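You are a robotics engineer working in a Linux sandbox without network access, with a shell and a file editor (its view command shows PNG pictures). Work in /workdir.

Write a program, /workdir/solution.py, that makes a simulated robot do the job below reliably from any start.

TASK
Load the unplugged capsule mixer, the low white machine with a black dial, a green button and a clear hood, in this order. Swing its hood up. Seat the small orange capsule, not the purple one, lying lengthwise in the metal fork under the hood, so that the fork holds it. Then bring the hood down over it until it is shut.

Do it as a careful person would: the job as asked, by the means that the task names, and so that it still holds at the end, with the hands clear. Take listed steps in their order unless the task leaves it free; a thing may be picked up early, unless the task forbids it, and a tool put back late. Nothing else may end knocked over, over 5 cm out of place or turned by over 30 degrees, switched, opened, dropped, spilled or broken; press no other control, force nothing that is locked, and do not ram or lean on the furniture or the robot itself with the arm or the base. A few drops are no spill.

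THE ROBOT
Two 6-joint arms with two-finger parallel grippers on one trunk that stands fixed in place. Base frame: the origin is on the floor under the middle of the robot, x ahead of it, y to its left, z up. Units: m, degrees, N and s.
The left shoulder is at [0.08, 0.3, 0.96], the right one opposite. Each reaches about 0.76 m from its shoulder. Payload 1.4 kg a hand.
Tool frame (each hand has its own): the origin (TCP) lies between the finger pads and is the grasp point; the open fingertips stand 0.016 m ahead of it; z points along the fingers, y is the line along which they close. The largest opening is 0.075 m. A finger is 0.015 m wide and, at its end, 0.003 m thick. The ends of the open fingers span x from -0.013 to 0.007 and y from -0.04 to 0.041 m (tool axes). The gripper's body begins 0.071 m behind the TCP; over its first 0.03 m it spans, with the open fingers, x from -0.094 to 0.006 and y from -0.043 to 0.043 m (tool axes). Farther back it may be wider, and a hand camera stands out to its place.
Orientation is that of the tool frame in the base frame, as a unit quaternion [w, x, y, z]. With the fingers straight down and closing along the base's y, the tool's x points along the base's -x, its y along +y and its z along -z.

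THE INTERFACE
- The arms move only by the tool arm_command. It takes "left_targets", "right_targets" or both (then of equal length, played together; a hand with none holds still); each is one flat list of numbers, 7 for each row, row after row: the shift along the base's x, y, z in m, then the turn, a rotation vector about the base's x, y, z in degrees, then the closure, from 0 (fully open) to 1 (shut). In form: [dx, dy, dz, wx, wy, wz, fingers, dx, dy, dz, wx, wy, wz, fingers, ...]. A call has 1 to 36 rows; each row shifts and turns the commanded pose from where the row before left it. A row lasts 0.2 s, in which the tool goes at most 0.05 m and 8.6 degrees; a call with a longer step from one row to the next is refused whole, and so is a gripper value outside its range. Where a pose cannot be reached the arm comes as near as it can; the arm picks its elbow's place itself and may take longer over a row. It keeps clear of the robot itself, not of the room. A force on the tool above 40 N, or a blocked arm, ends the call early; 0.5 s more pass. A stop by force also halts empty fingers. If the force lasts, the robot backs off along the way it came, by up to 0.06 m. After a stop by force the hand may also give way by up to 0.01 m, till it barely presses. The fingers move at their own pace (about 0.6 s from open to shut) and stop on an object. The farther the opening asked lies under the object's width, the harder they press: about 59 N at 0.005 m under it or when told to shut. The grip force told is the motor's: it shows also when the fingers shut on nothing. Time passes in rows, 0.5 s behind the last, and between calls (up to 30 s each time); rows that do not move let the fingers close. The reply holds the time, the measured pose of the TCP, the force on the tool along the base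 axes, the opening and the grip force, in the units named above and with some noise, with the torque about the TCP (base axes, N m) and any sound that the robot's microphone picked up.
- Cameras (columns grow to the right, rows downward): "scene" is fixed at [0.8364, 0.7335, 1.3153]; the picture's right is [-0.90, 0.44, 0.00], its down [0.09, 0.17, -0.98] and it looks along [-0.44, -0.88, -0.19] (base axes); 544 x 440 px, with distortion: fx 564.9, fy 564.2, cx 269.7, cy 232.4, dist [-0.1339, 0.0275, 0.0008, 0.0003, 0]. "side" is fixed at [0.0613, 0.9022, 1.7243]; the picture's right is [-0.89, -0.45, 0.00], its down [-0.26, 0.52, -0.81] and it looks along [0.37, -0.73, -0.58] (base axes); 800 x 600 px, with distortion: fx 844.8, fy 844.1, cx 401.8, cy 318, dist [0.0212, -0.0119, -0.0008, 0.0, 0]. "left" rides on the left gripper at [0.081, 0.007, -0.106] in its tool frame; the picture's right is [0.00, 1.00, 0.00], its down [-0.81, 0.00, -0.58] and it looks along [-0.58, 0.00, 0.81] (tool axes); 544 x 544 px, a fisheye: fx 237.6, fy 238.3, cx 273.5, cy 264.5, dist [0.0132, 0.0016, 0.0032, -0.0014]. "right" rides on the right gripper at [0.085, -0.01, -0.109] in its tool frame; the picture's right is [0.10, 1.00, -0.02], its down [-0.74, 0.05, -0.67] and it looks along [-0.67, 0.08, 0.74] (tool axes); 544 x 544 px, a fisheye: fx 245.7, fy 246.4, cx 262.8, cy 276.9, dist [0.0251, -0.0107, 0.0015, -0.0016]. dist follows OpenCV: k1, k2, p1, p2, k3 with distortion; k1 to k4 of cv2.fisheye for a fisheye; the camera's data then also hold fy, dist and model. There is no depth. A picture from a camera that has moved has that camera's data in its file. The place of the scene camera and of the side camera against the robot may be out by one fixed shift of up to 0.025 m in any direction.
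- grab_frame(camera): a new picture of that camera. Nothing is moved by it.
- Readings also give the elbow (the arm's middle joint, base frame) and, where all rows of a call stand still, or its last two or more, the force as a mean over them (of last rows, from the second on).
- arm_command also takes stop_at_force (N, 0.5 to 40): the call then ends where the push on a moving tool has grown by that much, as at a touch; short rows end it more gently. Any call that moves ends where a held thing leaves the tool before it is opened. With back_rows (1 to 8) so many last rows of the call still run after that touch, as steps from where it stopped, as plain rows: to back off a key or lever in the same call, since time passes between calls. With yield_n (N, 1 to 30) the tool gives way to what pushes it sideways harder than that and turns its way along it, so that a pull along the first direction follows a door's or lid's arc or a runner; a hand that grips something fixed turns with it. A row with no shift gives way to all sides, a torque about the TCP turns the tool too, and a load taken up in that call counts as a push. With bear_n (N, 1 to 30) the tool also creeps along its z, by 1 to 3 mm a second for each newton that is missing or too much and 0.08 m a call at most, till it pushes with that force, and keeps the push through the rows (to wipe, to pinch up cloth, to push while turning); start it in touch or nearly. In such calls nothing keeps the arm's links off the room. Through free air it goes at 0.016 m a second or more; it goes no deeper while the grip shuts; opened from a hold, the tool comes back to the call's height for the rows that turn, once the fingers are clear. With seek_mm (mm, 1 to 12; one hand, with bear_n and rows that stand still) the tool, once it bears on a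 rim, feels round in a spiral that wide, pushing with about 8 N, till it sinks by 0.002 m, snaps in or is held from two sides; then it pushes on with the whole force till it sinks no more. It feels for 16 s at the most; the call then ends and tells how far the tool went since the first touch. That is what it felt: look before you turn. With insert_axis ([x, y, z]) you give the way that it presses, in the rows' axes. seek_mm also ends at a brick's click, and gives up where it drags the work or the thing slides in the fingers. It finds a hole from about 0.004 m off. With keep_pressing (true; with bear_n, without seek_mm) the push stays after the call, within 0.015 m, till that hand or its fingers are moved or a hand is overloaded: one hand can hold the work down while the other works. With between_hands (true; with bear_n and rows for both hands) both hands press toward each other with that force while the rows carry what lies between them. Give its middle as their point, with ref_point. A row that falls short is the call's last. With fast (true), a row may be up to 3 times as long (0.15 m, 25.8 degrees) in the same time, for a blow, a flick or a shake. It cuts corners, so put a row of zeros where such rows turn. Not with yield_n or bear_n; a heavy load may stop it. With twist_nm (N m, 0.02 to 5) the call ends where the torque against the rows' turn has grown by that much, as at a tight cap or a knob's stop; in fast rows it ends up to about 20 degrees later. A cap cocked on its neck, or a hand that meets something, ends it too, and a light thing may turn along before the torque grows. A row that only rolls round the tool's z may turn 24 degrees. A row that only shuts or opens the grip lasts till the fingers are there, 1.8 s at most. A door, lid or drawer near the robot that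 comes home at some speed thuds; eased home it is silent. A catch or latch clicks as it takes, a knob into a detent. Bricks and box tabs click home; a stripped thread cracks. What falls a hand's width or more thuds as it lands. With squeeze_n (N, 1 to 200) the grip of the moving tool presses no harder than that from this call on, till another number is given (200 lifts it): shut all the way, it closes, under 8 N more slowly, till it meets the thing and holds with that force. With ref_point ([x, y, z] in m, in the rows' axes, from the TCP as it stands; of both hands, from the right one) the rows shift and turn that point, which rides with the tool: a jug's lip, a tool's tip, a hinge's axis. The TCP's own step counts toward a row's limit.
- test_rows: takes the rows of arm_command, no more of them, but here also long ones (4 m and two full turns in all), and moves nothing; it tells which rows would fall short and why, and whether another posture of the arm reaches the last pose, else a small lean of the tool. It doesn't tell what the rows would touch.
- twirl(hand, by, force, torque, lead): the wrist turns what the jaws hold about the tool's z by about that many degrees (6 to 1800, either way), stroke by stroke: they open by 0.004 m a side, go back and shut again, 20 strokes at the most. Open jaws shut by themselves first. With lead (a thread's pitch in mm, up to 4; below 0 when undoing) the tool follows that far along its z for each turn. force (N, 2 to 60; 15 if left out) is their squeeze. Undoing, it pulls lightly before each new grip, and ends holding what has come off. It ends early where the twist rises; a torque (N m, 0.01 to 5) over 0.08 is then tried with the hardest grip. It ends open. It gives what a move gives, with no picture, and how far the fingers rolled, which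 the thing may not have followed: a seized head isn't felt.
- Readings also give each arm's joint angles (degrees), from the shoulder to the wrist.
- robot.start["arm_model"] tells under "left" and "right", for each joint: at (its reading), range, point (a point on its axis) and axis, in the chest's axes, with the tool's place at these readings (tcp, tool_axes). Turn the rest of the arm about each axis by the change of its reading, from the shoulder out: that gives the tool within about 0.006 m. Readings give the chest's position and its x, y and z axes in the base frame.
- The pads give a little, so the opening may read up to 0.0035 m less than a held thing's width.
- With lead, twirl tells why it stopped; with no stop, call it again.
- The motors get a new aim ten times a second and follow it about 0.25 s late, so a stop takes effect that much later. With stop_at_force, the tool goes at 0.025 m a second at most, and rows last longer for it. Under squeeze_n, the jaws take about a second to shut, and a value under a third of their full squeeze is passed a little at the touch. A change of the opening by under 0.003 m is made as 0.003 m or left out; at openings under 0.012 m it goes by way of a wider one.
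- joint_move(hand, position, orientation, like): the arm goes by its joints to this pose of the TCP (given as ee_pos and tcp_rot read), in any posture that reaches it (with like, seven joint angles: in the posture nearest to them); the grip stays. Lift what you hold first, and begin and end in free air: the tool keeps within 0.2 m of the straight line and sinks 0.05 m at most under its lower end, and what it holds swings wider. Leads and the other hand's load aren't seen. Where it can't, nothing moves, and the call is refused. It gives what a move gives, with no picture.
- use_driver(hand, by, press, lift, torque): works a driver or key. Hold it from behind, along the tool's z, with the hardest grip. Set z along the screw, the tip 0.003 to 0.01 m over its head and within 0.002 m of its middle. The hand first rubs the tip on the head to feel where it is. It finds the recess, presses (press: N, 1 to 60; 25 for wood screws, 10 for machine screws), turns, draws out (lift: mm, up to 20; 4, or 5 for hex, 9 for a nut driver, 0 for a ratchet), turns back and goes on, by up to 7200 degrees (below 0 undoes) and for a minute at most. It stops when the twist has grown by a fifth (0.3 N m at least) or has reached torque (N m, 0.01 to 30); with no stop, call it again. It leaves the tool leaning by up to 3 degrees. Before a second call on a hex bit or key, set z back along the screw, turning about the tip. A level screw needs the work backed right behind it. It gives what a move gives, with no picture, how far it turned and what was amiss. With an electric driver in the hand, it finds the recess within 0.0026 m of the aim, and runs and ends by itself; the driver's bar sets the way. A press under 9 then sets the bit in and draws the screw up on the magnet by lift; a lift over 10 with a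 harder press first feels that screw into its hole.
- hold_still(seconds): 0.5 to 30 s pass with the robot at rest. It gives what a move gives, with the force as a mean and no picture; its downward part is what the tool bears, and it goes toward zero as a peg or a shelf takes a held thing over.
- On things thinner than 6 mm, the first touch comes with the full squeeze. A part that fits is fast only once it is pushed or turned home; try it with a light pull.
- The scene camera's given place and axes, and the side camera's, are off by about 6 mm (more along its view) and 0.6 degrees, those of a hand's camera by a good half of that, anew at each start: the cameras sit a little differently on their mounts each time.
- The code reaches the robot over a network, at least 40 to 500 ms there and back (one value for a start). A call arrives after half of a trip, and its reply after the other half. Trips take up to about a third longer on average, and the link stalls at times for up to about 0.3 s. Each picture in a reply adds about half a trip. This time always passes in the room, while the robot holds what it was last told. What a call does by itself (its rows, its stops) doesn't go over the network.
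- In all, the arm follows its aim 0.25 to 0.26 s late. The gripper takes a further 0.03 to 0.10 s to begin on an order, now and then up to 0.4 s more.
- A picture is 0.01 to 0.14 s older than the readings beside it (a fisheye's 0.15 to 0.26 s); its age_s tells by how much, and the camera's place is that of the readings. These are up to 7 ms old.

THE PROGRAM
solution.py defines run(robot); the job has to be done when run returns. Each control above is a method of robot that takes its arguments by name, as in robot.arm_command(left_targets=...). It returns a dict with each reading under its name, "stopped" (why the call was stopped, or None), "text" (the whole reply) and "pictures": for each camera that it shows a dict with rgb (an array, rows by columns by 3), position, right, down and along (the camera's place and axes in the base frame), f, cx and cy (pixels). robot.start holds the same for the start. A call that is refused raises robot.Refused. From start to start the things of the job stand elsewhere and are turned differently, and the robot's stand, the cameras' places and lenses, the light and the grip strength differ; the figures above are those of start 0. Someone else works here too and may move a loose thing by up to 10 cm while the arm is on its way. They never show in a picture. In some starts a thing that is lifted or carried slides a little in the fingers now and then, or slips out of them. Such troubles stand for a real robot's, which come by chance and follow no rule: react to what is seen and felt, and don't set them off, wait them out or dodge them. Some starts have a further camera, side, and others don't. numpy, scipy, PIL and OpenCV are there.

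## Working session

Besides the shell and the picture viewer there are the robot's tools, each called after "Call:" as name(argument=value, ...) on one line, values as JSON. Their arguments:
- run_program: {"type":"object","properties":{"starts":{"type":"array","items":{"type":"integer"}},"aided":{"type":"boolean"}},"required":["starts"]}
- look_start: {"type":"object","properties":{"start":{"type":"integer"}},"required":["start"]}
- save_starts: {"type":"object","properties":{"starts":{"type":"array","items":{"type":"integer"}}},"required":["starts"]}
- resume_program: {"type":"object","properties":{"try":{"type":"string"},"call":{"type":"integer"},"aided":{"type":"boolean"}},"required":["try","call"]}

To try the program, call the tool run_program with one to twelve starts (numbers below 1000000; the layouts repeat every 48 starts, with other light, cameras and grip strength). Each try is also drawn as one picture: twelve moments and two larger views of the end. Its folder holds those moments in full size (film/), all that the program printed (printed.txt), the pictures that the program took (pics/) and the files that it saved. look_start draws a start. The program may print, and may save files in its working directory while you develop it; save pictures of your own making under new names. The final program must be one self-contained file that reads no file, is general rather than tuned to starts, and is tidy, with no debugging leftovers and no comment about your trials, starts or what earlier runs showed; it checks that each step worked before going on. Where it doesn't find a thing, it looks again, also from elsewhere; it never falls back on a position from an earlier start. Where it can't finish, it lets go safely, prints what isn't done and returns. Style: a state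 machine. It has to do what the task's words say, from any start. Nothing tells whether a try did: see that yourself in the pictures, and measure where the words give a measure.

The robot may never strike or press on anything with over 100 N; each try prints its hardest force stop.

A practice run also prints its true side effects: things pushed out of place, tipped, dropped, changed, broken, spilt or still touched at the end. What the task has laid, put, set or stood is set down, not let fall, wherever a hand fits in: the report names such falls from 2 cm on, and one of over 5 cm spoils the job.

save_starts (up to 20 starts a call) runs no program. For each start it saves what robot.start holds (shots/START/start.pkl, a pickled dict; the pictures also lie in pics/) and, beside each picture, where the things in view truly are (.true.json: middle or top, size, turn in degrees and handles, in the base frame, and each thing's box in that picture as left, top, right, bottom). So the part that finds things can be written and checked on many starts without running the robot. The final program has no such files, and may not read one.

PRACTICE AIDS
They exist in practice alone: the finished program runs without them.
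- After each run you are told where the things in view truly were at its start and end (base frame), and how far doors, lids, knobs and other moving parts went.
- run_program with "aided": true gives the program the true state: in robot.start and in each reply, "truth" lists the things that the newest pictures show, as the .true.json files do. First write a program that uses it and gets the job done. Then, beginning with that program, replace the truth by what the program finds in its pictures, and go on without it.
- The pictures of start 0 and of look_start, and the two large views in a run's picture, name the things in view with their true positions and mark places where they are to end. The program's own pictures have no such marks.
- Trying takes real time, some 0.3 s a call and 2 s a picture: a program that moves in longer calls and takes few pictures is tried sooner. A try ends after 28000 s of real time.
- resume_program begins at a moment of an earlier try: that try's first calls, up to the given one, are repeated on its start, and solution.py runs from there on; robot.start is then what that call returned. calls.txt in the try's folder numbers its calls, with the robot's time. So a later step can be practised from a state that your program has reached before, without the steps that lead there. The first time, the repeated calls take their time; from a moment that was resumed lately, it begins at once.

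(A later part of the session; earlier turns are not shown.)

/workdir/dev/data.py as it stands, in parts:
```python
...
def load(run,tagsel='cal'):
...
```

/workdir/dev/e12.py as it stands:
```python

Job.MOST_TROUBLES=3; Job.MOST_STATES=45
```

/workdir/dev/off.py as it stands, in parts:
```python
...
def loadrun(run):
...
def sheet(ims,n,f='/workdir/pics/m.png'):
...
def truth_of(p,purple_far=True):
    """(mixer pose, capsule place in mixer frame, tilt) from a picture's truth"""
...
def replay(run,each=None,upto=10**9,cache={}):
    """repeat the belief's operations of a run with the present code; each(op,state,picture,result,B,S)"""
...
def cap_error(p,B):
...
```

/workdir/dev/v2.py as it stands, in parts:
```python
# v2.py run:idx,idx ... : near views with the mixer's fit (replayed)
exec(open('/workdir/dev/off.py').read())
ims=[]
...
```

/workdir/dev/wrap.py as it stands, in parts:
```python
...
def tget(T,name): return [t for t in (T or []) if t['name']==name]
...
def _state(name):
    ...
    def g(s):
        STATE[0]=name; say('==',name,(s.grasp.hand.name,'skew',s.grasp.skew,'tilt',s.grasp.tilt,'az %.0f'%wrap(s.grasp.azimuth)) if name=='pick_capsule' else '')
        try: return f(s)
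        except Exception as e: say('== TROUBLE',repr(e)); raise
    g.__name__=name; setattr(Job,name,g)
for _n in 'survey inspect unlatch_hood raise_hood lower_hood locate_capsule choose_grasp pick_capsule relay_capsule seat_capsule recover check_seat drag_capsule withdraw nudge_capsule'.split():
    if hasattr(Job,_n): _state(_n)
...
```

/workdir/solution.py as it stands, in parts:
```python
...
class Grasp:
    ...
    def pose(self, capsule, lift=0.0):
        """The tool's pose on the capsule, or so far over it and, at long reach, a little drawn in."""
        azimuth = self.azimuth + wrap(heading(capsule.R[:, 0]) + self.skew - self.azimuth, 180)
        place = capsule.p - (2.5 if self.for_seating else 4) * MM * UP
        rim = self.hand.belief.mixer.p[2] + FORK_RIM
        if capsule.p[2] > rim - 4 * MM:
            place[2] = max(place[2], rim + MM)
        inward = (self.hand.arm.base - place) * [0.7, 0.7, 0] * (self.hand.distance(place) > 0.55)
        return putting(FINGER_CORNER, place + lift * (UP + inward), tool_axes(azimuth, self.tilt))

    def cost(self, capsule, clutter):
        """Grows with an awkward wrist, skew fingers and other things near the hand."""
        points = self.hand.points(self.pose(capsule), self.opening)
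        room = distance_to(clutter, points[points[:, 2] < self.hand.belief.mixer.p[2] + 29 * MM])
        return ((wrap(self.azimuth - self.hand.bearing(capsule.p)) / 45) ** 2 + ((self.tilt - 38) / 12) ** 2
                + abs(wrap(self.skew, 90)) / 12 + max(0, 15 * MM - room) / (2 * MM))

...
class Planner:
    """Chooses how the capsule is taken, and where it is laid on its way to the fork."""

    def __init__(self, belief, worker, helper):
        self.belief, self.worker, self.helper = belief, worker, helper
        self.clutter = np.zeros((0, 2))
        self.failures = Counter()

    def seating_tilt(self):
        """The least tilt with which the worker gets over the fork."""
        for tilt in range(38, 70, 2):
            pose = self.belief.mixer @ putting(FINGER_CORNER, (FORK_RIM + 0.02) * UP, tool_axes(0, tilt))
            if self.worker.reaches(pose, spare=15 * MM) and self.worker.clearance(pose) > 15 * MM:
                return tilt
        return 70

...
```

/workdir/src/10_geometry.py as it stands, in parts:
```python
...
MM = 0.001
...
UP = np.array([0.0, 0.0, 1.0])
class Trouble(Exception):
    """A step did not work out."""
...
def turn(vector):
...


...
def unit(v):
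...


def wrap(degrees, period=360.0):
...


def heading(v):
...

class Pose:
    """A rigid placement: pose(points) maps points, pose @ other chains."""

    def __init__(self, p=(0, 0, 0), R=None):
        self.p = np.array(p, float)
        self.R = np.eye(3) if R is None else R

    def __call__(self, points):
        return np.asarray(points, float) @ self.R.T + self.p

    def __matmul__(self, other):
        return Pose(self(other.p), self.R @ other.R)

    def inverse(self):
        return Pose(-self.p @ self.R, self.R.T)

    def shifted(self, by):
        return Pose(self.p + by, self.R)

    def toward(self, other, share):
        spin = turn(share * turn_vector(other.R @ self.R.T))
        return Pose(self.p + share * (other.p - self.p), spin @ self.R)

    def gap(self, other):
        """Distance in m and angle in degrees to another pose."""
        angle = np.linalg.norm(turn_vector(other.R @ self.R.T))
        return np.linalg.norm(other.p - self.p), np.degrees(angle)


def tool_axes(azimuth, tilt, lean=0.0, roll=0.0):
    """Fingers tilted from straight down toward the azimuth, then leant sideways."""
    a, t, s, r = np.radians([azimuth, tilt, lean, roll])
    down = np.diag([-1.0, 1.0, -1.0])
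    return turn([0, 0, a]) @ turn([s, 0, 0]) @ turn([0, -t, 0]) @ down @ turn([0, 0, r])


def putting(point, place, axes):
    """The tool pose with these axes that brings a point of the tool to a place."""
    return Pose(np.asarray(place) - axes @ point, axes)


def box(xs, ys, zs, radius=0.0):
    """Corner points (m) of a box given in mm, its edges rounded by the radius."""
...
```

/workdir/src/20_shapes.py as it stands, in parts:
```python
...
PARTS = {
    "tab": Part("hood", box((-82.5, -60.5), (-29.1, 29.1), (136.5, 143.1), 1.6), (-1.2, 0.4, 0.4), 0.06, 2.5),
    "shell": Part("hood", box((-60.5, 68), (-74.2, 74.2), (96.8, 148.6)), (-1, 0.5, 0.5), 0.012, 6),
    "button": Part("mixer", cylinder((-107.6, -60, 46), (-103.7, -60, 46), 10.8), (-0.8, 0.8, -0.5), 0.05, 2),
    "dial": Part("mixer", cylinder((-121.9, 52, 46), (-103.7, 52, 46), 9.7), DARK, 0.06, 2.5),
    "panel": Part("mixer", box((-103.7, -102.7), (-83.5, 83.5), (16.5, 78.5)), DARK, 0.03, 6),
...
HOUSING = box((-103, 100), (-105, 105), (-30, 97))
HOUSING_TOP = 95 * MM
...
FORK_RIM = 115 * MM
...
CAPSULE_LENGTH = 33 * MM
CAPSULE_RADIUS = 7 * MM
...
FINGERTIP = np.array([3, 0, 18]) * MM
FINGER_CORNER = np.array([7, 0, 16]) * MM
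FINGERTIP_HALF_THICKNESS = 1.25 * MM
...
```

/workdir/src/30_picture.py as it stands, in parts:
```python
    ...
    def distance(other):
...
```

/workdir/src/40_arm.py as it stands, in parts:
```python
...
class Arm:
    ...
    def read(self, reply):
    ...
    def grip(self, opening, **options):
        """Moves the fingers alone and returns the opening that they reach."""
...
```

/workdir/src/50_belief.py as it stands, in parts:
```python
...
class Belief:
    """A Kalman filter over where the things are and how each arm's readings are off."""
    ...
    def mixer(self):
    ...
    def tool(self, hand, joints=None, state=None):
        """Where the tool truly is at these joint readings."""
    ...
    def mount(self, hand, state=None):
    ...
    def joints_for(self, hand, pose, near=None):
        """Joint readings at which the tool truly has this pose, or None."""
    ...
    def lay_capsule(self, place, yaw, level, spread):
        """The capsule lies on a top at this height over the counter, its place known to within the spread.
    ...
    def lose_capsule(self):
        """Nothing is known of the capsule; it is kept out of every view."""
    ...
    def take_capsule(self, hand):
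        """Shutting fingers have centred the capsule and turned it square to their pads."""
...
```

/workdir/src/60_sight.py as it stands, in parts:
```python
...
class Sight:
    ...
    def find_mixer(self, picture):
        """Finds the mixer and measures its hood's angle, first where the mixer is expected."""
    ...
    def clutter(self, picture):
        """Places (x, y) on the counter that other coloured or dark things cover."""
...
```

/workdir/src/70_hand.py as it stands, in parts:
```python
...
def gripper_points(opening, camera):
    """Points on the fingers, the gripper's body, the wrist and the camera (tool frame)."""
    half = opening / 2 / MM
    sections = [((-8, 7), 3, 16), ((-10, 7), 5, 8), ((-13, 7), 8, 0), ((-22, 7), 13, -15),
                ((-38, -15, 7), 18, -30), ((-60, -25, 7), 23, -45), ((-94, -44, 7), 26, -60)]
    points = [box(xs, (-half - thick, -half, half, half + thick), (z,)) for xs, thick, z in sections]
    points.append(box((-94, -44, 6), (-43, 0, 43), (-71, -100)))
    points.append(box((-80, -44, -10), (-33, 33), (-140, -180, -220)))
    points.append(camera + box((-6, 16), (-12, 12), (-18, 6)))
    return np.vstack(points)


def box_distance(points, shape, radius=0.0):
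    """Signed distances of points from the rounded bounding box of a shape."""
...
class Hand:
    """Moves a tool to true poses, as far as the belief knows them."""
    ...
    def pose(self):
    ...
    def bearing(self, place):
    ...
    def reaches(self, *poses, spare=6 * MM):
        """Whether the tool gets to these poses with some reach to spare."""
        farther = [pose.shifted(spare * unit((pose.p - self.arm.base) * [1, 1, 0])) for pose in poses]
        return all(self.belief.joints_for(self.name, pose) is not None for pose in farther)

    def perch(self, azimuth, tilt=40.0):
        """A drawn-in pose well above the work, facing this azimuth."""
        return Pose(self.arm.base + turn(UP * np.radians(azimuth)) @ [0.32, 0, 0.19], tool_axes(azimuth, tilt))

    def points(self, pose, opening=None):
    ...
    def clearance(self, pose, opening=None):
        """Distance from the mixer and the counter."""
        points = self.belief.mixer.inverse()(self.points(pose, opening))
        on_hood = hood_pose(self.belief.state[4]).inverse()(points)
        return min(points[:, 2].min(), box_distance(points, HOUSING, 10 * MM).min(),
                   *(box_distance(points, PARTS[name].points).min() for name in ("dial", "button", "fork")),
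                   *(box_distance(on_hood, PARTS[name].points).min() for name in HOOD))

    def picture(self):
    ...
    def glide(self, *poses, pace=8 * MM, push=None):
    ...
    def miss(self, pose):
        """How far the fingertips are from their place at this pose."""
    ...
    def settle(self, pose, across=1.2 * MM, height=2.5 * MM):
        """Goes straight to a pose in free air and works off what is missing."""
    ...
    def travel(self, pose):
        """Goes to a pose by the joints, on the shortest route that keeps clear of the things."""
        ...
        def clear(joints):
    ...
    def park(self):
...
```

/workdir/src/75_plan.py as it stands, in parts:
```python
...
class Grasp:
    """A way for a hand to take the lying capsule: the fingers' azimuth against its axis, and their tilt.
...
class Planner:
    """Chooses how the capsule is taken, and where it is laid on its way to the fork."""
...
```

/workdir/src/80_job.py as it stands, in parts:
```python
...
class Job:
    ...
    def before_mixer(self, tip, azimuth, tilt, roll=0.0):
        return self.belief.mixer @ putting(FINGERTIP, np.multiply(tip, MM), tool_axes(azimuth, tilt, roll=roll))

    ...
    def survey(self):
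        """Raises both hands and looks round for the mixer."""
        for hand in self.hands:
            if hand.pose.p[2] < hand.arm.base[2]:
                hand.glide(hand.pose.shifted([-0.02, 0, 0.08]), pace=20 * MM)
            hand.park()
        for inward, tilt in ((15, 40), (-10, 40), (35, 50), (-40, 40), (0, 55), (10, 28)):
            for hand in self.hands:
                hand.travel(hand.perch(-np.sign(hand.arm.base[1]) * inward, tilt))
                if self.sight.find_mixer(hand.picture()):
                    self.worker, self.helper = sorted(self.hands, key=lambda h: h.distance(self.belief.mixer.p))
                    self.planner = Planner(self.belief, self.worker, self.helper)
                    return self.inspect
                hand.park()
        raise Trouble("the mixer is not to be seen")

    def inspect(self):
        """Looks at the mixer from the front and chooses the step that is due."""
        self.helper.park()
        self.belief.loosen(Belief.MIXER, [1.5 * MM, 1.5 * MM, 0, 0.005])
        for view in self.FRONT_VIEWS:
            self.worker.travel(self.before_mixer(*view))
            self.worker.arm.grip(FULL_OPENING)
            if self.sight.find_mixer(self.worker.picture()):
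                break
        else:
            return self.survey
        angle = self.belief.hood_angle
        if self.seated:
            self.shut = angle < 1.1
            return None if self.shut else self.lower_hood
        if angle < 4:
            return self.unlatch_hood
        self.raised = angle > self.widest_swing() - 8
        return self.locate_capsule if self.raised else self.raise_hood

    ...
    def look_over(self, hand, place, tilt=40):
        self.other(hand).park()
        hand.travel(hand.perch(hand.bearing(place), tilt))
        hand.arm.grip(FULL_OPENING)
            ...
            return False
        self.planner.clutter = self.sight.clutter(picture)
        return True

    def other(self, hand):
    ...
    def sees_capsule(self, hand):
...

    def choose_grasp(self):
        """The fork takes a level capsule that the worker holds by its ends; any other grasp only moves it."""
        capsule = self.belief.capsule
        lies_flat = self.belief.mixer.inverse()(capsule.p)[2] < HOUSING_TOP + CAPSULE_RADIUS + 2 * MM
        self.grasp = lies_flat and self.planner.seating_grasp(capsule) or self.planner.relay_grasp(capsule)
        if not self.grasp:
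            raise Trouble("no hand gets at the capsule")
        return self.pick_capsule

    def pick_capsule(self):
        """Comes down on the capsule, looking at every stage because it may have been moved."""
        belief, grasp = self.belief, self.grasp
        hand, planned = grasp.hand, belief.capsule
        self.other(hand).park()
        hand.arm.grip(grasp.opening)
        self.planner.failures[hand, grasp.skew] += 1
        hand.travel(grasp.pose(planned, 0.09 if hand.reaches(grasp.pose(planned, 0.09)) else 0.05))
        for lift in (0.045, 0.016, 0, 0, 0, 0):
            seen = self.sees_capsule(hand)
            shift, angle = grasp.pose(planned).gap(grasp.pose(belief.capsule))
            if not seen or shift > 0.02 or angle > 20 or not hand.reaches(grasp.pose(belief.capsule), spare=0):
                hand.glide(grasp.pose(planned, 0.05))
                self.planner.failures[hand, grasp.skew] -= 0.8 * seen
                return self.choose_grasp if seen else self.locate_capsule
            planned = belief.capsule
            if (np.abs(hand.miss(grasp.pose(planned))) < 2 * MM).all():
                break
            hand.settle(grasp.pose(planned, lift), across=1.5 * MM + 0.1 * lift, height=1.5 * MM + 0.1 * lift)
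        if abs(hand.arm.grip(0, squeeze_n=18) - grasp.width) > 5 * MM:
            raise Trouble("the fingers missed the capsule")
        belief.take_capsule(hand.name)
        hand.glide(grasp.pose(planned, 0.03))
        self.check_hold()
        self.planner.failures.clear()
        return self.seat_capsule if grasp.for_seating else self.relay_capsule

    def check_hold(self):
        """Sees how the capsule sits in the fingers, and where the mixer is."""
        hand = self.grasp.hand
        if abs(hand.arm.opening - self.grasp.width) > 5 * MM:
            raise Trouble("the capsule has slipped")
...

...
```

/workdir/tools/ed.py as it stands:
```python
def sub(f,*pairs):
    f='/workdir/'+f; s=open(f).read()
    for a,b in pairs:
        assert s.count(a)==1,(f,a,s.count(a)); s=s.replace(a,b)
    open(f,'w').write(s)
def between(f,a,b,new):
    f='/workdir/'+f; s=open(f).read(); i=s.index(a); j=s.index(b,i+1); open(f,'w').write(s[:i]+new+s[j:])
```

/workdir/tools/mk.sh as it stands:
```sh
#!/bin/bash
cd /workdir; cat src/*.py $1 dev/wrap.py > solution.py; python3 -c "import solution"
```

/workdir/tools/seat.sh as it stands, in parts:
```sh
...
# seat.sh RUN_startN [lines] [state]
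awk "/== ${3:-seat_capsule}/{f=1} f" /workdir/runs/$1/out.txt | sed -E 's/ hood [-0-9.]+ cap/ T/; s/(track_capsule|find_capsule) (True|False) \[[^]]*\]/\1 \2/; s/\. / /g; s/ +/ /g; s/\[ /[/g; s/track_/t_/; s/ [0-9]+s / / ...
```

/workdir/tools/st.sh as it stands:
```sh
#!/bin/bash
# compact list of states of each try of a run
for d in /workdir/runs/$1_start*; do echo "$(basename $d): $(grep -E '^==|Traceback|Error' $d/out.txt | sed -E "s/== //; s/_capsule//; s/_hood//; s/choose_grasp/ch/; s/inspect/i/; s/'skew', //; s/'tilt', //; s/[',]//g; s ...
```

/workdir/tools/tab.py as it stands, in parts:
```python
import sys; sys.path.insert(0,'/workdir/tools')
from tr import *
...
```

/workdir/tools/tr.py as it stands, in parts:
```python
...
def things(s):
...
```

```bash
cd /workdir && tools/st.sh 014 | cut -c1-420; cat > dev/k1.py <<'E'
exec(open('/workdir/dev/off.py').read())
st,arms,P=loadrun('014_start9'); B=Belief(arms); B.state[:4]=[2,2,0.851,0]; h=Hand(arms['right'],B); c=h.arm.chain
print(np.degrees(c.low),np.degrees(c.high)); print(c.points,c.tool.p)
def reach(tilt,roll):
    R=tool_axes(0,tilt,0,roll); lo,hi=.5,.85
    low=min((np.array([[7,3,16],[-8,3,16],[7,-3,16],[-8,-3,16]])*MM),key=lambda p:(R@p)[2])
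    f=lambda d: putting(low,[h.arm.base[0]+d,h.arm.base[1],.854],R)
    if not h.reaches(f(.58),spare=0): return '    -    '
    for _ in range(9):
        m=(lo+hi)/2
        if h.reaches(f(m),spare=0): lo=m
        else: hi=m
    return '%4.0f/%4.0f'%(lo*1e3,1e3*(h.points(f(lo),0.0)[16:,2].min()-.851))
for el in (25,18):
  c.low[2]=np.radians(el)
  for roll in (0,45,90,135,170):
    print(el,roll,*[reach(t,roll) for t in (20,30,35,40,45,50,55,60)])
E
OMP_NUM_THREADS=1 python3 dev/k1.py
```

```text
014_start17: survey|i|unlatch|i|raise|i|locate|ch|pick (right 90 50 az 55)|ch|pick (left 0 47 az -39)|ch|pick (right 90 40 az 49)|relay|ch|pick (left 90 40 az -1)|seat|check_seat|i|lower|i|recover|
014_start18: survey|i|unlatch|i|raise|i|locate|ch|TROUBLE Trouble(no hand gets at the capsule)|recover|i|locate|ch|TROUBLE Trouble(no hand gets at the capsule)|recover|i|locate|ch|TROUBLE Trouble(no hand gets at the capsule)|recover|i|locate|ch|TROUBLE Trouble(no hand gets at the capsule)|recover|
014_start21: survey|i|unlatch|i|raise|i|locate|ch|pick (left 0 40 az -28)|ch|pick (left 0 40 az -33)|ch|pick (left 0 40 az -34)|relay|ch|pick (left 90 40 az 10)|seat|check_seat|i|lower|i|recover|
014_start33: survey|i|unlatch|i|raise|i|locate|ch|pick (right 0 40 az -16)|relay|ch|pick (right 90 40 az 20)|seat|check_seat|i|lower|i|recover|
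014_start43: survey|i|unlatch|i|raise|i|locate|ch|pick (right -90 28 az 12)|relay|ch|pick (left -90 47 az -14)|seat|check_seat|i|lower|i|recover|
014_start44: survey|i|unlatch|i|raise|i|locate|ch|pick (right -90 44 az -14)|ch|TROUBLE Trouble(no hand gets at the capsule)|recover|i|locate|ch|TROUBLE Trouble(no hand gets at the capsule)|recover|i|locate|ch|TROUBLE Trouble(no hand gets at the capsule)|recover|i|locate|ch|TROUBLE Trouble(no hand gets at the capsule)|recover|
014_start7: survey|i|unlatch|i|raise|i|locate|ch|pick (left 180 40 az -43)|relay|TROUBLE Trouble(there is no free place to lay the capsule)|recover|i|locate|ch|pick (left 180 40 az -39)|ch|pick (left 180 40 az -44)|relay|TROUBLE Trouble(there is no free place to lay the capsule)|recover|i|locate|ch|pick (left 180 40 az -44)|relay|TROUBLE Trouble(there is no free place to lay the capsule)|recover|i|locate|ch|pick (lef
014_start9: survey|i|unlatch|i|raise|i|locate|ch|TROUBLE Trouble(no hand gets at the capsule)|recover|i|locate|ch|TROUBLE Trouble(no hand gets at the capsule)|recover|i|locate|ch|TROUBLE Trouble(no hand gets at the capsule)|recover|i|locate|ch|TROUBLE Trouble(no hand gets at the capsule)|recover|
[-144.  -84.   25.  -84.    6. -114.] [169. 114. 171.  84. 174. 114.]
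[[ 0.0601 -0.2999  0.919 ]
 [ 0.0801 -0.2998  0.9599]
 [ 0.199  -0.299   1.1956]
 [ 0.441  -0.2976  1.1244]
 [ 0.4803 -0.2974  1.0503]
 [ 0.4407 -0.2978  1.0151]] [ 0.3964 -0.2991  0.8842]
25 0     -      598/  17  621/  16  644/  15  666/  14  687/   8  707/  -5  726/ -18
25 45     -      609/  15  633/  14  654/  13  676/  12  697/  11  715/   5  732/  -8
25 90  597/  16  643/  14  665/  13  685/  12  704/  11  722/   9  737/   8  751/   7
25 135     -         -         -         -         -         -         -         -    
25 170     -         -         -         -         -         -         -         -    
18 0     -      600/  17  623/  16  646/  15  669/  14  690/   8  710/  -5  728/ -18
18 45     -      611/  15  635/  14  657/  13  678/  12  699/  11  717/   5  734/  -8
18 90  600/  16  645/  14  667/  13  687/  12  706/  11  724/   9  740/   8  753/   7
18 135     -         -         -         -         -         -         -         -    
18 170     -         -         -         -         -         -         -         -    
```

```bash
cd /workdir && cat >> dev/off.py <<'E'
def planner_at(run,upto):
    last={}
    def each(op,state,p,r,B,S):
        if op=='find_capsule' and state=='locate_capsule' and r: last.update(c=S.clutter(p),p=p)
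    B=replay(run,each,upto); hs=sorted((Hand(a,B) for a in B.arms.values()),key=lambda h:h.distance(B.mixer.p)); pl=Planner(B,*hs); pl.clutter=last['c']; return B,pl,last['p']
E
cat > dev/k2.py <<'E'
exec(open('/workdir/dev/off.py').read())
for run in ('014_start9','014_start18'):
    B,pl,p=planner_at(run,200); h=pl.helper; c=B.capsule; print(run,c.p,B.mixer.p,cap_error(p,B)[0],h.distance(c.p),h.bearing(c.p),heading(c.R[:,0]),np.degrees(B.state[41:47]),B.state[50:53])
    for skew in Grasp.ENDS+Grasp.SIDES:
        g=Grasp(h,c,skew,50,False)
        if abs(wrap(g.azimuth-h.bearing(c.p)))<50: print(skew,round(wrap(g.azimuth)),h.reaches(g.pose(c)),h.reaches(g.pose(c),spare=0),h.reaches(g.pose(c,.05)),[round(1e3*h.clearance(g.pose(c,l),g.opening)) for l in (.004,.05)],h.arm.mount.p)
E
OMP_NUM_THREADS=1 python3 dev/k2.py; ls shots | wc -l; python3 - <<'E'
import json,glob,numpy as np
D=[]
for s in range(48):
    T=[]
    for f in glob.glob(f'/workdir/shots/{s}/pics/*.true.json'):
        j=json.load(open(f)); T+=j if isinstance(j,list) else j.get('things',[])
    m=[t for t in T if t['name']=='capsule mixer']; c=[t for t in T if t['name']=='cement capsule' and t['yaw']!=m[0]['yaw']]
    if c: p=np.array(c[0]['centre']); D.append((round(1e3*min(np.hypot(p[0]-.06,p[1]-y) for y in(-.3,.3))),s))
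print(sorted(D))
E
```

```text
014_start9 [ 0.      0.     -0.1435] [0.6403 0.1342 0.8495] [ -630.9027   196.5772 -1000.        89.0222] 0.30586274699609955 101.33197496312758 0.0 [ 0.0677 -0.1215 -0.1403 -1.41    0.1789 -2.8907] [-0.0005  0.0007 -0.0003]
90 90 False False False [-993, -947] [ 0.0845 -0.0127 -0.1099]
014_start18 [ 0.      0.     -0.1413] [0.6463 0.1711 0.8517] [ -691.6118   132.4488 -1000.        23.9354] 0.30623535067003615 101.29892463947495 0.0 [-0.1001 -0.1596 -0.239  -2.7806  0.2901  2.2126] [-0.0008  0.0017 -0.0004]
90 90 False False False [-993, -947] [ 0.0805 -0.0084 -0.1064]
52
[(432, 33), (451, 19), (484, 7), (498, 35), (501, 13), (504, 27), (505, 21), (506, 42), (512, 14), (514, 6), (516, 12), (517, 0), (517, 46), (523, 36), (528, 16), (529, 23), (534, 40), (534, 43), (551, 5), (551, 32), (553, 29), (557, 28), (559, 4), (560, 3), (560, 15), (562, 34), (564, 37), (566, 2), (570, 1), (572, 31), (574, 10), (574, 30), (582, 45), (590, 8), (597, 20), (601, 11), (606, 44), (614, 41), (615, 22), (615, 26), (616, 39), (621, 38), (623, 47), (642, 25), (648, 24), (655, 17), (672, 18), (676, 9)]
```

```bash
cd /workdir && cat > dev/k3.py <<'E'
exec(open('/workdir/dev/off.py').read())
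def one(run):
    got={}
    def each(op,state,p,r,B,S):
        if r and ((op=='find_capsule' and state=='locate_capsule') or (op=='find_mixer' and state=='inspect')) and 'locate_capsule' not in got:
            c=S.clutter(p); got[state]=B.mixer.inverse()(np.c_[c,np.zeros(len(c))])[:,:2]
            M=truth_of(p)[0]; got['T']=got.get('T',[])+[M.inverse()(t['centre']) for t in p.truth if 'centre' in t and 'mixer' not in t['name']]
    replay(run,each,62); im=np.full((200,440,3),255,np.uint8); px=lambda q:(int(220-q[1]*400),int(120-q[0]*400))
    cv2.rectangle(im,px((-.103,-.105)),px((.1,.105)),(150,150,150))
    for k,col in (('inspect',(255,0,0)),('locate_capsule',(0,0,255))):
        for q in got.get(k,[]): cv2.circle(im,px(q),0,col,-1)
    for q in got['T']:
        if q[2]>0: cv2.circle(im,px(q),6,(0,160,0))
    cv2.putText(im,run,(3,195),0,.4,(0,0,0)); im[0]=im[:,0]=0; return im
import multiprocessing as mp; cv2.setNumThreads(1)
sheet(mp.Pool(2).map(one,['014_start%d'%s for s in (7,9,17,18,33,43,44,21)]+['013_start13']),3)
E
OMP_NUM_THREADS=1 python3 dev/k3.py
```

```text
(no output)
```

View /workdir/pics/m.png

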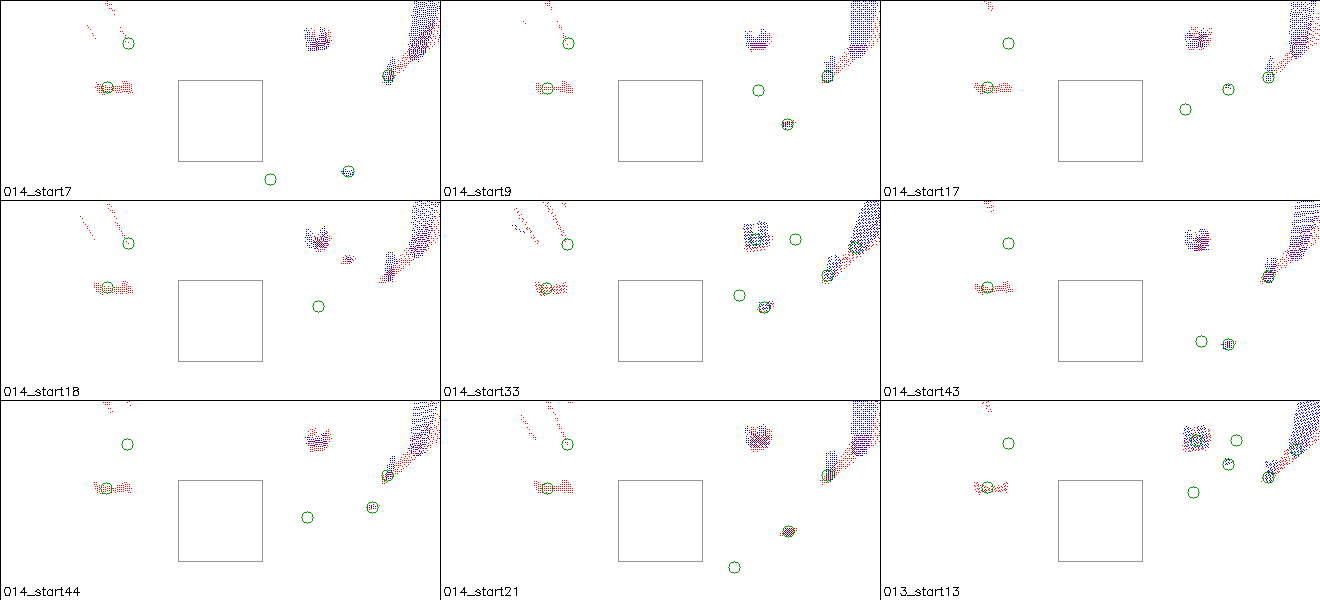

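```bash
cd /workdir && cat > src/75_plan.py <<'E'
# ---------------------------------------------------------------- grasps

def distance_to(clutter, points):
    return np.linalg.norm(np.reshape(points, (-1, 1, 3))[..., :2] - clutter, axis=2).min(initial=1.0)


class Approach:
    """A way for a hand to come down on the lying capsule."""

    def __init__(self, hand, azimuth, tilt, opening, kind):
        self.hand, self.azimuth, self.tilt, self.opening, self.kind = hand, azimuth, tilt, opening, (hand, kind)

    def contact(self, capsule):
        raise NotImplementedError

    def pose(self, capsule, lift=0.0):
        """The tool's pose on the capsule, or so far over it and, at long reach, a little drawn in."""
        inward = (self.hand.arm.base - capsule.p) * [0.7, 0.7, 0] * (self.hand.distance(capsule.p) > 0.55)
        return self.contact(capsule).shifted(lift * (UP + inward))

    def crowding(self, pose, clutter):
        """Grows as the low parts of the hand come near other things."""
        points = self.hand.points(pose, self.opening)
        room = distance_to(clutter, points[points[:, 2] < self.hand.belief.mixer.p[2] + 29 * MM])
        return max(0, 15 * MM - room) / (2 * MM)

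    def works(self, capsule):
        return (abs(wrap(self.azimuth - self.hand.bearing(capsule.p))) < 100
                and all(self.hand.clearance(self.pose(capsule, lift), self.opening) > 4 * MM for lift in (4 * MM, 0.05))
                and self.hand.reaches(self.pose(capsule), self.pose(capsule, 0.05)))


class Grasp(Approach):
    """The fingers stand at a skew to the capsule's axis and pinch its ends or its sides.
    A grasp for seating takes the ends high up, so that the capsule enters the fork ahead of the fingers."""
    ENDS, SIDES = (90, -90), (0, 180, 20, -20, 160, -160)
    TILTS = (20, 28, 35, 40, 44, 47, 50)

    def __init__(self, hand, capsule, skew, tilt, for_seating):
        self.skew, self.for_seating, self.by_ends = skew, for_seating, skew in self.ENDS
        self.width = CAPSULE_LENGTH if self.by_ends else 2 * CAPSULE_RADIUS
        super().__init__(hand, heading(capsule.R[:, 0]) + skew, tilt, (50 if self.by_ends else 36) * MM, skew)

    def contact(self, capsule):
        azimuth = self.azimuth + wrap(heading(capsule.R[:, 0]) + self.skew - self.azimuth, 180)
        place = capsule.p - (2.5 if self.for_seating else 4) * MM * UP
        rim = self.hand.belief.mixer.p[2] + FORK_RIM
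        if capsule.p[2] > rim - 4 * MM:
            place[2] = max(place[2], rim + MM)
        return putting(FINGER_CORNER, place, tool_axes(azimuth, self.tilt))

    def cost(self, capsule, clutter):
        """Grows with an awkward wrist, skew fingers and other things near the hand."""
        return ((wrap(self.azimuth - self.hand.bearing(capsule.p)) / 45) ** 2 + ((self.tilt - 38) / 12) ** 2
                + abs(wrap(self.skew, 90)) / 12 + self.crowding(self.pose(capsule), clutter))


class Drag(Approach):
    """Rolled on its side the hand reaches farther: its shut fingers bear on the capsule's far edge and draw it in."""
    CHOICES = ((35, 42, 47, 51, 55, 59), (90, -90), (11 * MM, -3 * MM), (0, 25, -25), (0.08, 0.04))

    def __init__(self, hand, capsule, tilt, roll, beyond, veer, length):
        super().__init__(hand, hand.bearing(capsule.p), tilt, 0, ("drag", roll))
        self.roll, self.beyond = roll, beyond
        self.way = -length * direction(self.azimuth + veer)
        self.awkwardness = tilt / 8 + abs(veer) / 15 - length / 0.03 - beyond / (3 * MM)

    def contact(self, capsule):
        outward = direction(self.azimuth)
        far_edge = np.abs(outward @ capsule.R[:, :2]) @ [CAPSULE_LENGTH / 2, CAPSULE_RADIUS]
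        place = capsule.p + (far_edge + self.beyond) * outward + 13 * MM * UP
        return putting(FINGER_END, place, tool_axes(self.azimuth, self.tilt, self.roll))

    def cost(self, capsule, clutter):
        """Grows with a flat hand, a poor hold and other things near the hand's or the capsule's way."""
        shifts = np.linspace(0, 1, 5)[:, None] * self.way - 10 * MM * UP
        return (self.awkwardness + max(self.crowding(self.pose(capsule).shifted(s), clutter) for s in shifts) / 3
                + max(0, 28 * MM - distance_to(clutter, capsule.p + shifts)) / MM)

    def works(self, capsule):
        x, _, z = self.hand.belief.mixer.inverse()(capsule.p + self.way)
        return (x > -0.13 and z < 0.02 and super().works(capsule)
                and self.hand.clearance(self.pose(capsule).shifted(self.way), 0) > 10 * MM)


class Planner:
    """Chooses how the capsule is taken, and where it is laid on its way to the fork."""
    # Places on the counter (mixer frame) to try for laying the capsule down, in this order.
    SPOTS = [(x, y) for y in (-0.18, -0.22, -0.15, -0.26, 0.2, 0.25, -0.3) for x in (-0.09, -0.06, -0.12)]
    SPOTS += [(-0.135, -0.12), (-0.14, -0.09), (-0.14, -0.02)]

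    def __init__(self, belief, worker, helper):
        self.belief, self.worker, self.hands = belief, worker, (worker, helper)
        self.clutter = np.zeros((0, 2))
        self.failures = Counter()

    def seating_tilt(self):
        """The least tilt with which the worker gets over the fork."""
        for tilt in range(38, 70, 2):
            pose = self.belief.mixer @ putting(FINGER_CORNER, (FORK_RIM + 0.02) * UP, tool_axes(0, tilt))
            if self.worker.clearance(pose) > 15 * MM and self.worker.reaches(pose, spare=15 * MM):
                return tilt
        return 70

    def cheapest(self, approaches, capsule, dearest=np.inf):
        """The approach of least cost that works, or None. Each failure makes its kind dearer."""
        near = self.clutter[np.linalg.norm(self.clutter - capsule.p[:2], axis=1) < 0.3]
        costed = [(approach.cost(capsule, near) + self.failures[approach.kind], approach)
                  for approach in approaches if approach.hand.distance(capsule.p) < 0.8]
        costed.sort(key=lambda pair: pair[0])
        return next((approach for cost, approach in costed if cost < dearest and approach.works(capsule)), None)

    def seating_grasp(self, capsule, dearest=3.5):
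        """A grasp with which the worker can bring the capsule over the fork about level."""
        least = min(self.seating_tilt() - 6, 47)
        grasps = [Grasp(self.worker, capsule, skew, tilt, True)
                  for skew in Grasp.ENDS for tilt in Grasp.TILTS if tilt >= least]
        return self.cheapest(grasps, capsule, dearest)

    def relay_grasp(self, capsule):
        choices = itertools.product(self.hands, Grasp.ENDS + Grasp.SIDES, Grasp.TILTS)
        return self.cheapest([Grasp(hand, capsule, skew, tilt, False) for hand, skew, tilt in choices], capsule)

    def drag(self, capsule):
        choices = itertools.product(self.hands, *Drag.CHOICES)
        return self.cheapest([Drag(hand, capsule, *choice) for hand, *choice in choices], capsule)

    def layings(self, grasp):
        """Poses of the tool, and of the capsule in it, for laying it on a free spot of the counter."""
        hand = grasp.hand
        held = hand.pose.inverse() @ self.belief.capsule
        for x, y in self.SPOTS:
            place = self.belief.mixer([x, y, CAPSULE_RADIUS])
            if distance_to(self.clutter, place) < 0.05 or max(hand.distance(place), self.worker.distance(place)) > 0.65:
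                continue
            easy = hand.bearing(place)
            askew = wrap(self.worker.bearing(place) + (0 if grasp.by_ends else 90) - easy, 180)
            for swing in (*(askew * np.array([0.5, 0.25, 0.75, 0, 1])), wrap(askew + 180) / 2):
                pose = putting(held.p, place, tool_axes(easy + swing, grasp.tilt))
                if (hand.clearance(pose.shifted(14 * MM * UP), grasp.opening) > 10 * MM
                        and not grasp.crowding(pose, self.clutter) and hand.reaches(pose, pose.shifted(0.04 * UP))):
                    yield pose, Pose(place, turn(UP * np.radians(heading(pose.R @ held.R[:, 0]))))

    def relay_pose(self, grasp):
        """Where the tool lays the capsule so that the worker gets it by its ends, or failing that, at all."""
        for pose, laid in self.layings(grasp):
            farther = laid.shifted(12 * MM * direction(self.worker.bearing(laid.p)))
            if self.seating_grasp(laid, 2.5) and self.seating_grasp(farther):
                return pose
        poses = [pose for pose, _ in self.layings(grasp)]
        if not poses:
            raise Trouble("there is no free place to lay the capsule")
        return min(poses, key=lambda pose: self.worker.distance(pose.p))


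E
python3 - <<'E'
import sys; sys.path.insert(0,'/workdir/tools')
from ed import *
sub('src/10_geometry.py',('''class Pose:''','''def direction(azimuth):
    return turn(UP * np.radians(azimuth))[:, 0]


class Pose:'''))
between('src/10_geometry.py','def tool_axes(','def putting','''def tool_axes(azimuth, tilt, roll=0.0):
    """Fingers tilted from straight down toward the azimuth, and rolled about themselves."""
    a, t, r = np.radians([azimuth, tilt, roll])
    return turn([0, 0, a]) @ turn([0, -t, 0]) @ np.diag([-1.0, 1.0, -1.0]) @ turn([0, 0, r])


''')
sub('src/20_shapes.py',('FINGER_CORNER =','FINGER_END = np.array([0, 0, 16]) * MM\nFINGER_CORNER ='))
sub('src/70_hand.py',('''        farther = [pose.shifted(spare * unit((pose.p - self.arm.base) * [1, 1, 0])) for pose in poses]
''','''        farther = [pose.shifted(spare * direction(self.bearing(pose.p))) for pose in poses]
'''),('self.arm.base + turn(UP * np.radians(azimuth)) @ [0.32, 0, 0.19]','self.arm.base + 0.32 * direction(azimuth) + 0.19 * UP'),
('''"""Distance from the mixer and the counter."""''','''"""Distance from the mixer and the counter, with a margin round the controls."""'''),
('''        return min(points[:, 2].min(), box_distance(points, HOUSING, 10 * MM).min(),
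                   *(box_distance(points, PARTS[name].points).min() for name in ("dial", "button", "fork")),
''','''        return min(points[:, 2].min(), box_distance(points, HOUSING, 10 * MM).min(),
                   box_distance(points, PARTS["fork"].points).min(),
                   *(box_distance(points, PARTS[name].points).min() - 5 * MM for name in ("dial", "button")),
'''))
sub('src/80_job.py',('tool_axes(azimuth, tilt, roll=roll)','tool_axes(azimuth, tilt, roll)'),
('''            if self.sight.find_mixer(self.worker.picture()):
                break
        else:
            return self.survey
''','''            picture = self.worker.picture()
            if self.sight.find_mixer(picture):
                break
        else:
            return self.survey
        self.planner.clutter = self.sight.clutter(picture)
'''),
('''        self.planner.clutter = self.sight.clutter(picture)
        return True''','''        self.planner.clutter = np.unique(np.r_[self.planner.clutter, self.sight.clutter(picture)], axis=0)
        return True'''))
between('src/80_job.py','    def choose_grasp(self):','    def check_hold(self):','''    def choose_grasp(self):
        """The fork takes a level capsule that the worker holds by its ends; any other approach only moves it."""
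        capsule, planner = self.belief.capsule, self.planner
        lies_flat = self.belief.mixer.inverse()(capsule.p)[2] < HOUSING_TOP + CAPSULE_RADIUS + 2 * MM
        self.grasp = (lies_flat and planner.seating_grasp(capsule)) or planner.relay_grasp(capsule) or planner.drag(capsule)
        if not self.grasp:
            raise Trouble("no hand gets at the capsule")
        return self.approach_capsule

    def approach_capsule(self):
        """Comes down on the capsule, looking at every stage because it may have been moved."""
        belief, grasp = self.belief, self.grasp
        hand, planned = grasp.hand, belief.capsule
        self.other(hand).park()
        hand.arm.grip(grasp.opening)
        self.planner.failures[grasp.kind] += 1
        hand.travel(grasp.pose(planned, 0.09 if hand.reaches(grasp.pose(planned, 0.09)) else 0.05))
        for lift in (0.045, 0.016, 0, 0, 0, 0):
            seen = self.sees_capsule(hand)
            shift, angle = grasp.pose(planned).gap(grasp.pose(belief.capsule))
            if not seen or shift > 0.02 or angle > 20 or not hand.reaches(grasp.pose(belief.capsule), spare=0):
                hand.glide(grasp.pose(planned, 0.05))
                self.planner.failures[grasp.kind] -= 0.8 * seen
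                return self.choose_grasp if seen else self.locate_capsule
            planned = belief.capsule
            if (np.abs(hand.miss(grasp.pose(planned))) < 2 * MM).all():
                break
            hand.settle(grasp.pose(planned, lift), across=1.5 * MM + 0.1 * lift, height=1.5 * MM + 0.1 * lift)
        return self.drag_capsule if isinstance(grasp, Drag) else self.pick_capsule

    def drag_capsule(self):
        """Draws the capsule toward the arm under a light push."""
        hand = self.grasp.hand
        bearing_down = self.grasp.pose(self.belief.capsule).shifted(-8 * MM * UP)
        hand.glide(bearing_down, pace=3 * MM, push=-1.5 * UP)
        self.belief.lose_capsule()
        hand.glide(bearing_down.shifted(self.grasp.way), pace=4 * MM, push=-1.5 * UP)
        hand.glide(hand.pose.shifted(0.05 * UP), push=0 * UP)
        return self.locate_capsule

    def pick_capsule(self):
        belief, grasp, hand = self.belief, self.grasp, self.grasp.hand
        lifted = grasp.pose(belief.capsule, 0.03)
        if abs(hand.arm.grip(0, squeeze_n=18) - grasp.width) > 5 * MM:
            raise Trouble("the fingers missed the capsule")
        belief.take_capsule(hand.name)
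        hand.glide(lifted)
        self.check_hold()
        self.planner.failures.clear()
        return self.seat_capsule if grasp.for_seating else self.relay_capsule

''')
sub('dev/wrap.py',("(s.grasp.hand.name,'skew',s.grasp.skew,","(s.grasp.hand.name[0],'skew',s.grasp.kind[1],"),("if name=='pick_capsule' else","if name=='approach_capsule' else"),("withdraw nudge_capsule","approach_capsule"))
E
sed -i 's/s\/choose_grasp\/ch\/;/s\/choose_grasp\/ch\/; s\/approach \/\/; s\/TROUBLE Trouble\/!!\/;/; s/| cut -c1-900/| sed "s\/survey|i|unlatch|i|raise|i|locate|\/OPEN \/; s\/ch|\/\/g; s\/pick|seat|check_seat|i|lower|i|recover|\/ DONE\/" | cut -c1-500/' tools/st.sh
cat > dev/k4.py <<'E'
# planner coverage over layouts and displaced capsules
exec(open('/workdir/dev/off.py').read())
import json
st,arms,P=loadrun('014_start9')
def one(s):
    T=[]; rng=np.random.default_rng(s+int(sys.argv[1])); out=[]
    for f in glob.glob(f'/workdir/shots/{s}/pics/*.true.json'):
        j=json.load(open(f)); T+=j if isinstance(j,list) else j.get('things',[])
    m=tget(T,'capsule mixer')[0]; cs=tget(T,'cement capsule'); o=[t for t in cs if t['yaw']!=m['yaw']][0]; pu=[t for t in cs if t['yaw']==m['yaw']]
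    for k in range(5):
        for a in arms.values(): a.read(st)
        B=Belief(arms); z=o['centre'][2]-.007; B.state[:5]=[m['centre'][0]+.007,m['centre'][1],z,np.radians(m['yaw']+90),1.5]
        hs=sorted((Hand(a,B) for a in arms.values()),key=lambda h:h.distance(B.mixer.p)); pl=Planner(B,*hs)
        cl=[B.mixer(box((75,85),(240,280,320),(0,))),B.mixer(box((90,130),(-440,-400),(0,))),B.mixer(box((180,220),(-280,-250,-220),(0,)))]+[Pose(t['centre'],B.mixer.R)(box((-7,7),(-16,0,16),(0,))) for t in pu[:1]]
        pl.clutter=np.vstack(cl)[:,:2]
        while True:
            p=np.array(o['centre'])+[.007,0,0]+(k>0)*rng.uniform(.05,.1)*direction(rng.uniform(0,360)); q=B.mixer.inverse()(p)
            if k==0 or (q[0]>-.165 and box_distance(q[None],HOUSING)[0]>.028 and distance_to(pl.clutter,p)>.03): break
        B.lay_capsule(p,rng.uniform(0,360) if k else o['yaw'],0,.001); c=B.capsule; t=time.time()
        g=pl.seating_grasp(c) or pl.relay_grasp(c) or pl.drag(c)
        r='none' if not g else 'drag' if isinstance(g,Drag) else 'direct' if g.for_seating else 'relay'
        if r=='relay':
            g.hand.arm.joints=B.joints_for(g.hand.name,g.pose(c)); g.hand.arm.opening=g.width; B.take_capsule(g.hand.name)
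            try:
                pose=pl.relay_pose(g); l=pose@g.hand.pose.inverse()@B.capsule
                if not pl.seating_grasp(l): r='relay-partial'
                elif B.mixer.inverse()(l.p)[1]>0: r='relay-left'
            except Trouble: r='nospot'
        if r=='drag': r+=' top' if g.beyond<0 else ''
        out.append((r,s,(q[:2]*1e3).round(),round(1e3*min(h.distance(p) for h in hs)),g and (g.hand.name[0],g.kind[1],g.tilt,round(g.cost(c,pl.clutter),1),round(g.crowding(g.pose(c),pl.clutter),1)),round(time.time()-t,1)))
    return out
import multiprocessing as mp; cv2.setNumThreads(1)
R=sum(mp.Pool(2).map(one,range(48),1),[]); print(Counter(r[0] for r in R),'time',max(r[-1] for r in R))
for r in R:
    if r[0] not in('direct','relay','drag') or r[4][3]>5 or r[4][4]>2: print(*r)
E
time OMP_NUM_THREADS=1 python3 dev/k4.py 0 | sed 's/np.float64//g'
```

```text
Counter({'relay': 166, 'direct': 37, 'drag': 16, 'relay-left': 11, 'none': 6, 'drag top': 2, 'relay-partial': 2}) time 2.5
relay 3 [  23. -161.] 647 ('r', -90, 50, (7.1), (5.7)) 0.4
relay-left 5 [ -79. -246.] 557 ('l', 180, 47, (0.6), 0.0) 0.9
relay-left 5 [-133. -217.] 514 ('l', 0, 40, (0.5), 0.0) 0.7
relay-left 7 [-147. -126.] 490 ('l', 180, 40, (0.0), 0.0) 0.6
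drag top 9 [ 134. -322.] 727 ('r', ('drag', -90), 59, 7.0, 0.0) 1.7
drag top 9 [ 127. -246.] 735 ('r', ('drag', -90), 59, 5.7, 0.0) 1.3
relay-left 12 [-165. -120.] 488 ('l', 180, 40, (0.3), 0.0) 0.4
relay-left 12 [-146. -205.] 476 ('l', 0, 44, (0.6), 0.0) 0.4
relay-partial 14 [ -73. -261.] 519 ('r', 0, 40, (0.4), 0.0) 1.9
relay-partial 14 [ -22. -329.] 569 ('r', 180, 40, (1.3), 0.0) 1.9
none 17 [ 114. -212.] 743 None 2.5
none 17 [  99. -179.] 718 None 1.3
none 18 [  92. -219.] 742 None 2.4
none 18 [  91. -199.] 747 None 2.1
none 18 [ 102. -300.] 735 None 2.0
relay-left 21 [-118. -185.] 510 ('l', 0, 40, (0.1), 0.0) 0.9
relay 22 [  33. -451.] 622 ('r', 90, 44, (4.2), (3.8)) 0.4
drag 22 [  80. -531.] 680 ('r', ('drag', 90), 51, (11.3), 0.0) 0.4
drag 26 [  59. -396.] 681 ('r', ('drag', 90), 51, (2.4), (7.1)) 0.6
relay-left 27 [-143. -132.] 514 ('l', 0, 40, (0.1), 0.0) 0.6
relay-left 27 [ -62. -211.] 557 ('l', 180, 44, (0.3), 0.0) 0.6
relay-left 27 [ -87. -232.] 527 ('l', 0, 44, (0.3), 0.0) 0.6
relay 32 [  23. -549.] 558 ('r', 180, 28, (3.9), (2.9)) 0.6
relay-left 35 [-128. -195.] 465 ('l', 0, 40, (0.1), 0.0) 0.5
relay-left 42 [-137. -284.] 468 ('l', 180, 40, (0.0), 0.0) 0.4
none 44 [  46. -134.] 683 None 0.5
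real	0m51.617s
user	1m39.064s
sys	0m0.076s
```

```bash
cd /workdir && python3 - <<'E'
import sys; sys.path.insert(0,'/workdir/tools')
from ed import *
between('src/75_plan.py','    CHOICES = ','    def contact(self, capsule):\n        outward','''    CHOICES = ((40, 47, 51, 55, 60, 66), (90, -90, 55, -55), (11 * MM, -4 * MM), (0, 14, -14, 28, -28), (0.08, 0.04))

    def __init__(self, hand, capsule, tilt, roll, beyond, veer, length):
        super().__init__(hand, hand.bearing(capsule.p) + veer, tilt, 0, (roll, veer))
        self.roll, self.beyond, self.way = roll, beyond, -length * direction(self.azimuth)
        self.awkwardness = tilt / 6 - abs(roll) / 30 + abs(veer) / 15 - length / 0.03 - beyond / (4 * MM)

''')
between('src/75_plan.py','    def relay_grasp','    def layings','''    def moving_approach(self, capsule):
        """Any grasp or drag of either hand, a handy grasp first."""
        grasps = [Grasp(hand, capsule, *choice, False)
                  for hand, *choice in itertools.product(self.hands, Grasp.ENDS + Grasp.SIDES, Grasp.TILTS)]
        drags = [Drag(hand, capsule, *choice) for hand, *choice in itertools.product(self.hands, *Drag.CHOICES)]
        return self.cheapest(grasps, capsule, 4.5) or self.cheapest(grasps + drags, capsule)

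''')
sub('src/75_plan.py',('''        return min(poses, key''','''        self.failures.update({(grasp.hand, skew): 3 for skew in Grasp.ENDS + Grasp.SIDES})
        return min(poses, key'''),('tilt / 6 - abs(roll) / 30','tilt / 5 - abs(roll) / 45'))
sub('src/80_job.py',('planner.relay_grasp(capsule) or planner.drag(capsule)','planner.moving_approach(capsule)'))
sub('src/70_hand.py',('box((-94, -44, 6), (-43, 0, 43), (-71, -100))','box((-94, -69, -44, -19, 6), (-43, 0, 43), (-71, -100))'))
sub('dev/k4.py',('pl.relay_grasp(c) or pl.drag(c)','pl.moving_approach(c)'),("('direct','relay','drag') or r[4][3]>5","('direct','relay','drag','relay-left') or r[4][3]>6"))
E
OMP_NUM_THREADS=1 python3 dev/k4.py 0 | sed 's/np.float64//g'; tools/mk.sh dev/e12.py; awk '/== pick_capsule/{f=1} /== relay/{exit} f' runs/014_start21/out.txt | grep -E 'capsule' | sed -E 's/ hood [-0-9.]+ cap/ T/; s/ +/ /g' | cut -c1-130
```

```text
Counter({'relay': 165, 'direct': 37, 'drag': 22, 'relay-left': 11, 'drag top': 3, 'relay-partial': 2}) time 5.5
drag 9 [ 134. -322.] 727 ('r', (-90, 14), 60, 6.8, 0.0) 2.5
drag 9 [ 127. -246.] 735 ('r', (-90, 0), 66, (6.1), 0.0) 2.0
relay-partial 14 [ -73. -261.] 519 ('r', 0, 40, (0.4), 0.0) 2.0
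relay-partial 14 [ -22. -329.] 569 ('r', 180, 40, (1.3), 0.0) 2.0
drag 17 [ 114. -212.] 743 ('r', (90, -14), 66, (8.1), (4.1)) 4.1
drag top 17 [  99. -179.] 718 ('r', (-90, 0), 66, 9.5, 0.0) 3.0
drag top 18 [  92. -219.] 742 ('r', (90, 0), 66, 9.5, 0.0) 5.5
drag top 18 [  91. -199.] 747 ('r', (-90, 14), 60, 9.3, 0.0) 3.6
drag 18 [ 102. -300.] 735 ('r', (-90, 28), 66, (7.7), (0.2)) 2.5
relay 22 [  33. -451.] 622 ('r', 90, 44, (4.2), (3.8)) 0.4
drag 22 [  80. -531.] 680 ('r', (90, -28), 47, (11.7), 0.0) 0.7
relay 32 [  23. -549.] 558 ('r', 180, 28, (3.9), (2.9)) 0.6
== pick_capsule ('left', 'skew', 0, 'tilt', 40, 'az -28')
 49 track_capsule True [496.1 -35.7 871. ] -30 rel [-120.9 -185.3 7. ] T [-119. -185. 7.] -29.0 0
 51 track_capsule False [496.2 -35.9 871.3] -30 rel [-120.7 -184.7 7. ] T [-125. -241. 7.] -30.0 0
 51 find_capsule True [492.5 -68.6 871.3] -33 rel [-124. -217.5 7. ] T [-125. -241. 7.] -30.0 0
== pick_capsule ('left', 'skew', 0, 'tilt', 40, 'az -33')
 54 track_capsule False [492.5 -68.6 871.3] -33 rel [-124. -217.4 7. ] T [-130. -284. 7.] -30.0 0
 54 find_capsule True [ 482.6 -137. 871.2] -34 rel [-133.1 -286. 7. ] T [-130. -284. 7.] -30.0 0
== pick_capsule ('left', 'skew', 0, 'tilt', 40, 'az -34')
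 57 track_capsule True [ 482.9 -136.9 871.2] -33 rel [-132.9 -285.9 7. ] T [-130. -284. 7.] -30.0 0
 59 track_capsule True [ 483. -136.6 871.2] -32 rel [-132.8 -285.5 7. ] T [-130. -284. 7.] -30.0 0
 61 track_capsule True [ 483. -136.4 871.2] -32 rel [-132.9 -285.4 7. ] T [-130. -284. 7.] -30.0 0
 64 track_capsule True [ 482.9 -136.3 871.2] -32 rel [-132.9 -285.2 7. ] T [-130. -284. 7.] -30.0 0
 67 track_capsule True [ 475.3 -127.7 899.1] -31 held [ 5.2 -0.2 12.1] [-181. -41. 179.] rel [-140.7 -276.7 35. ] T [-137. -275. 3
```

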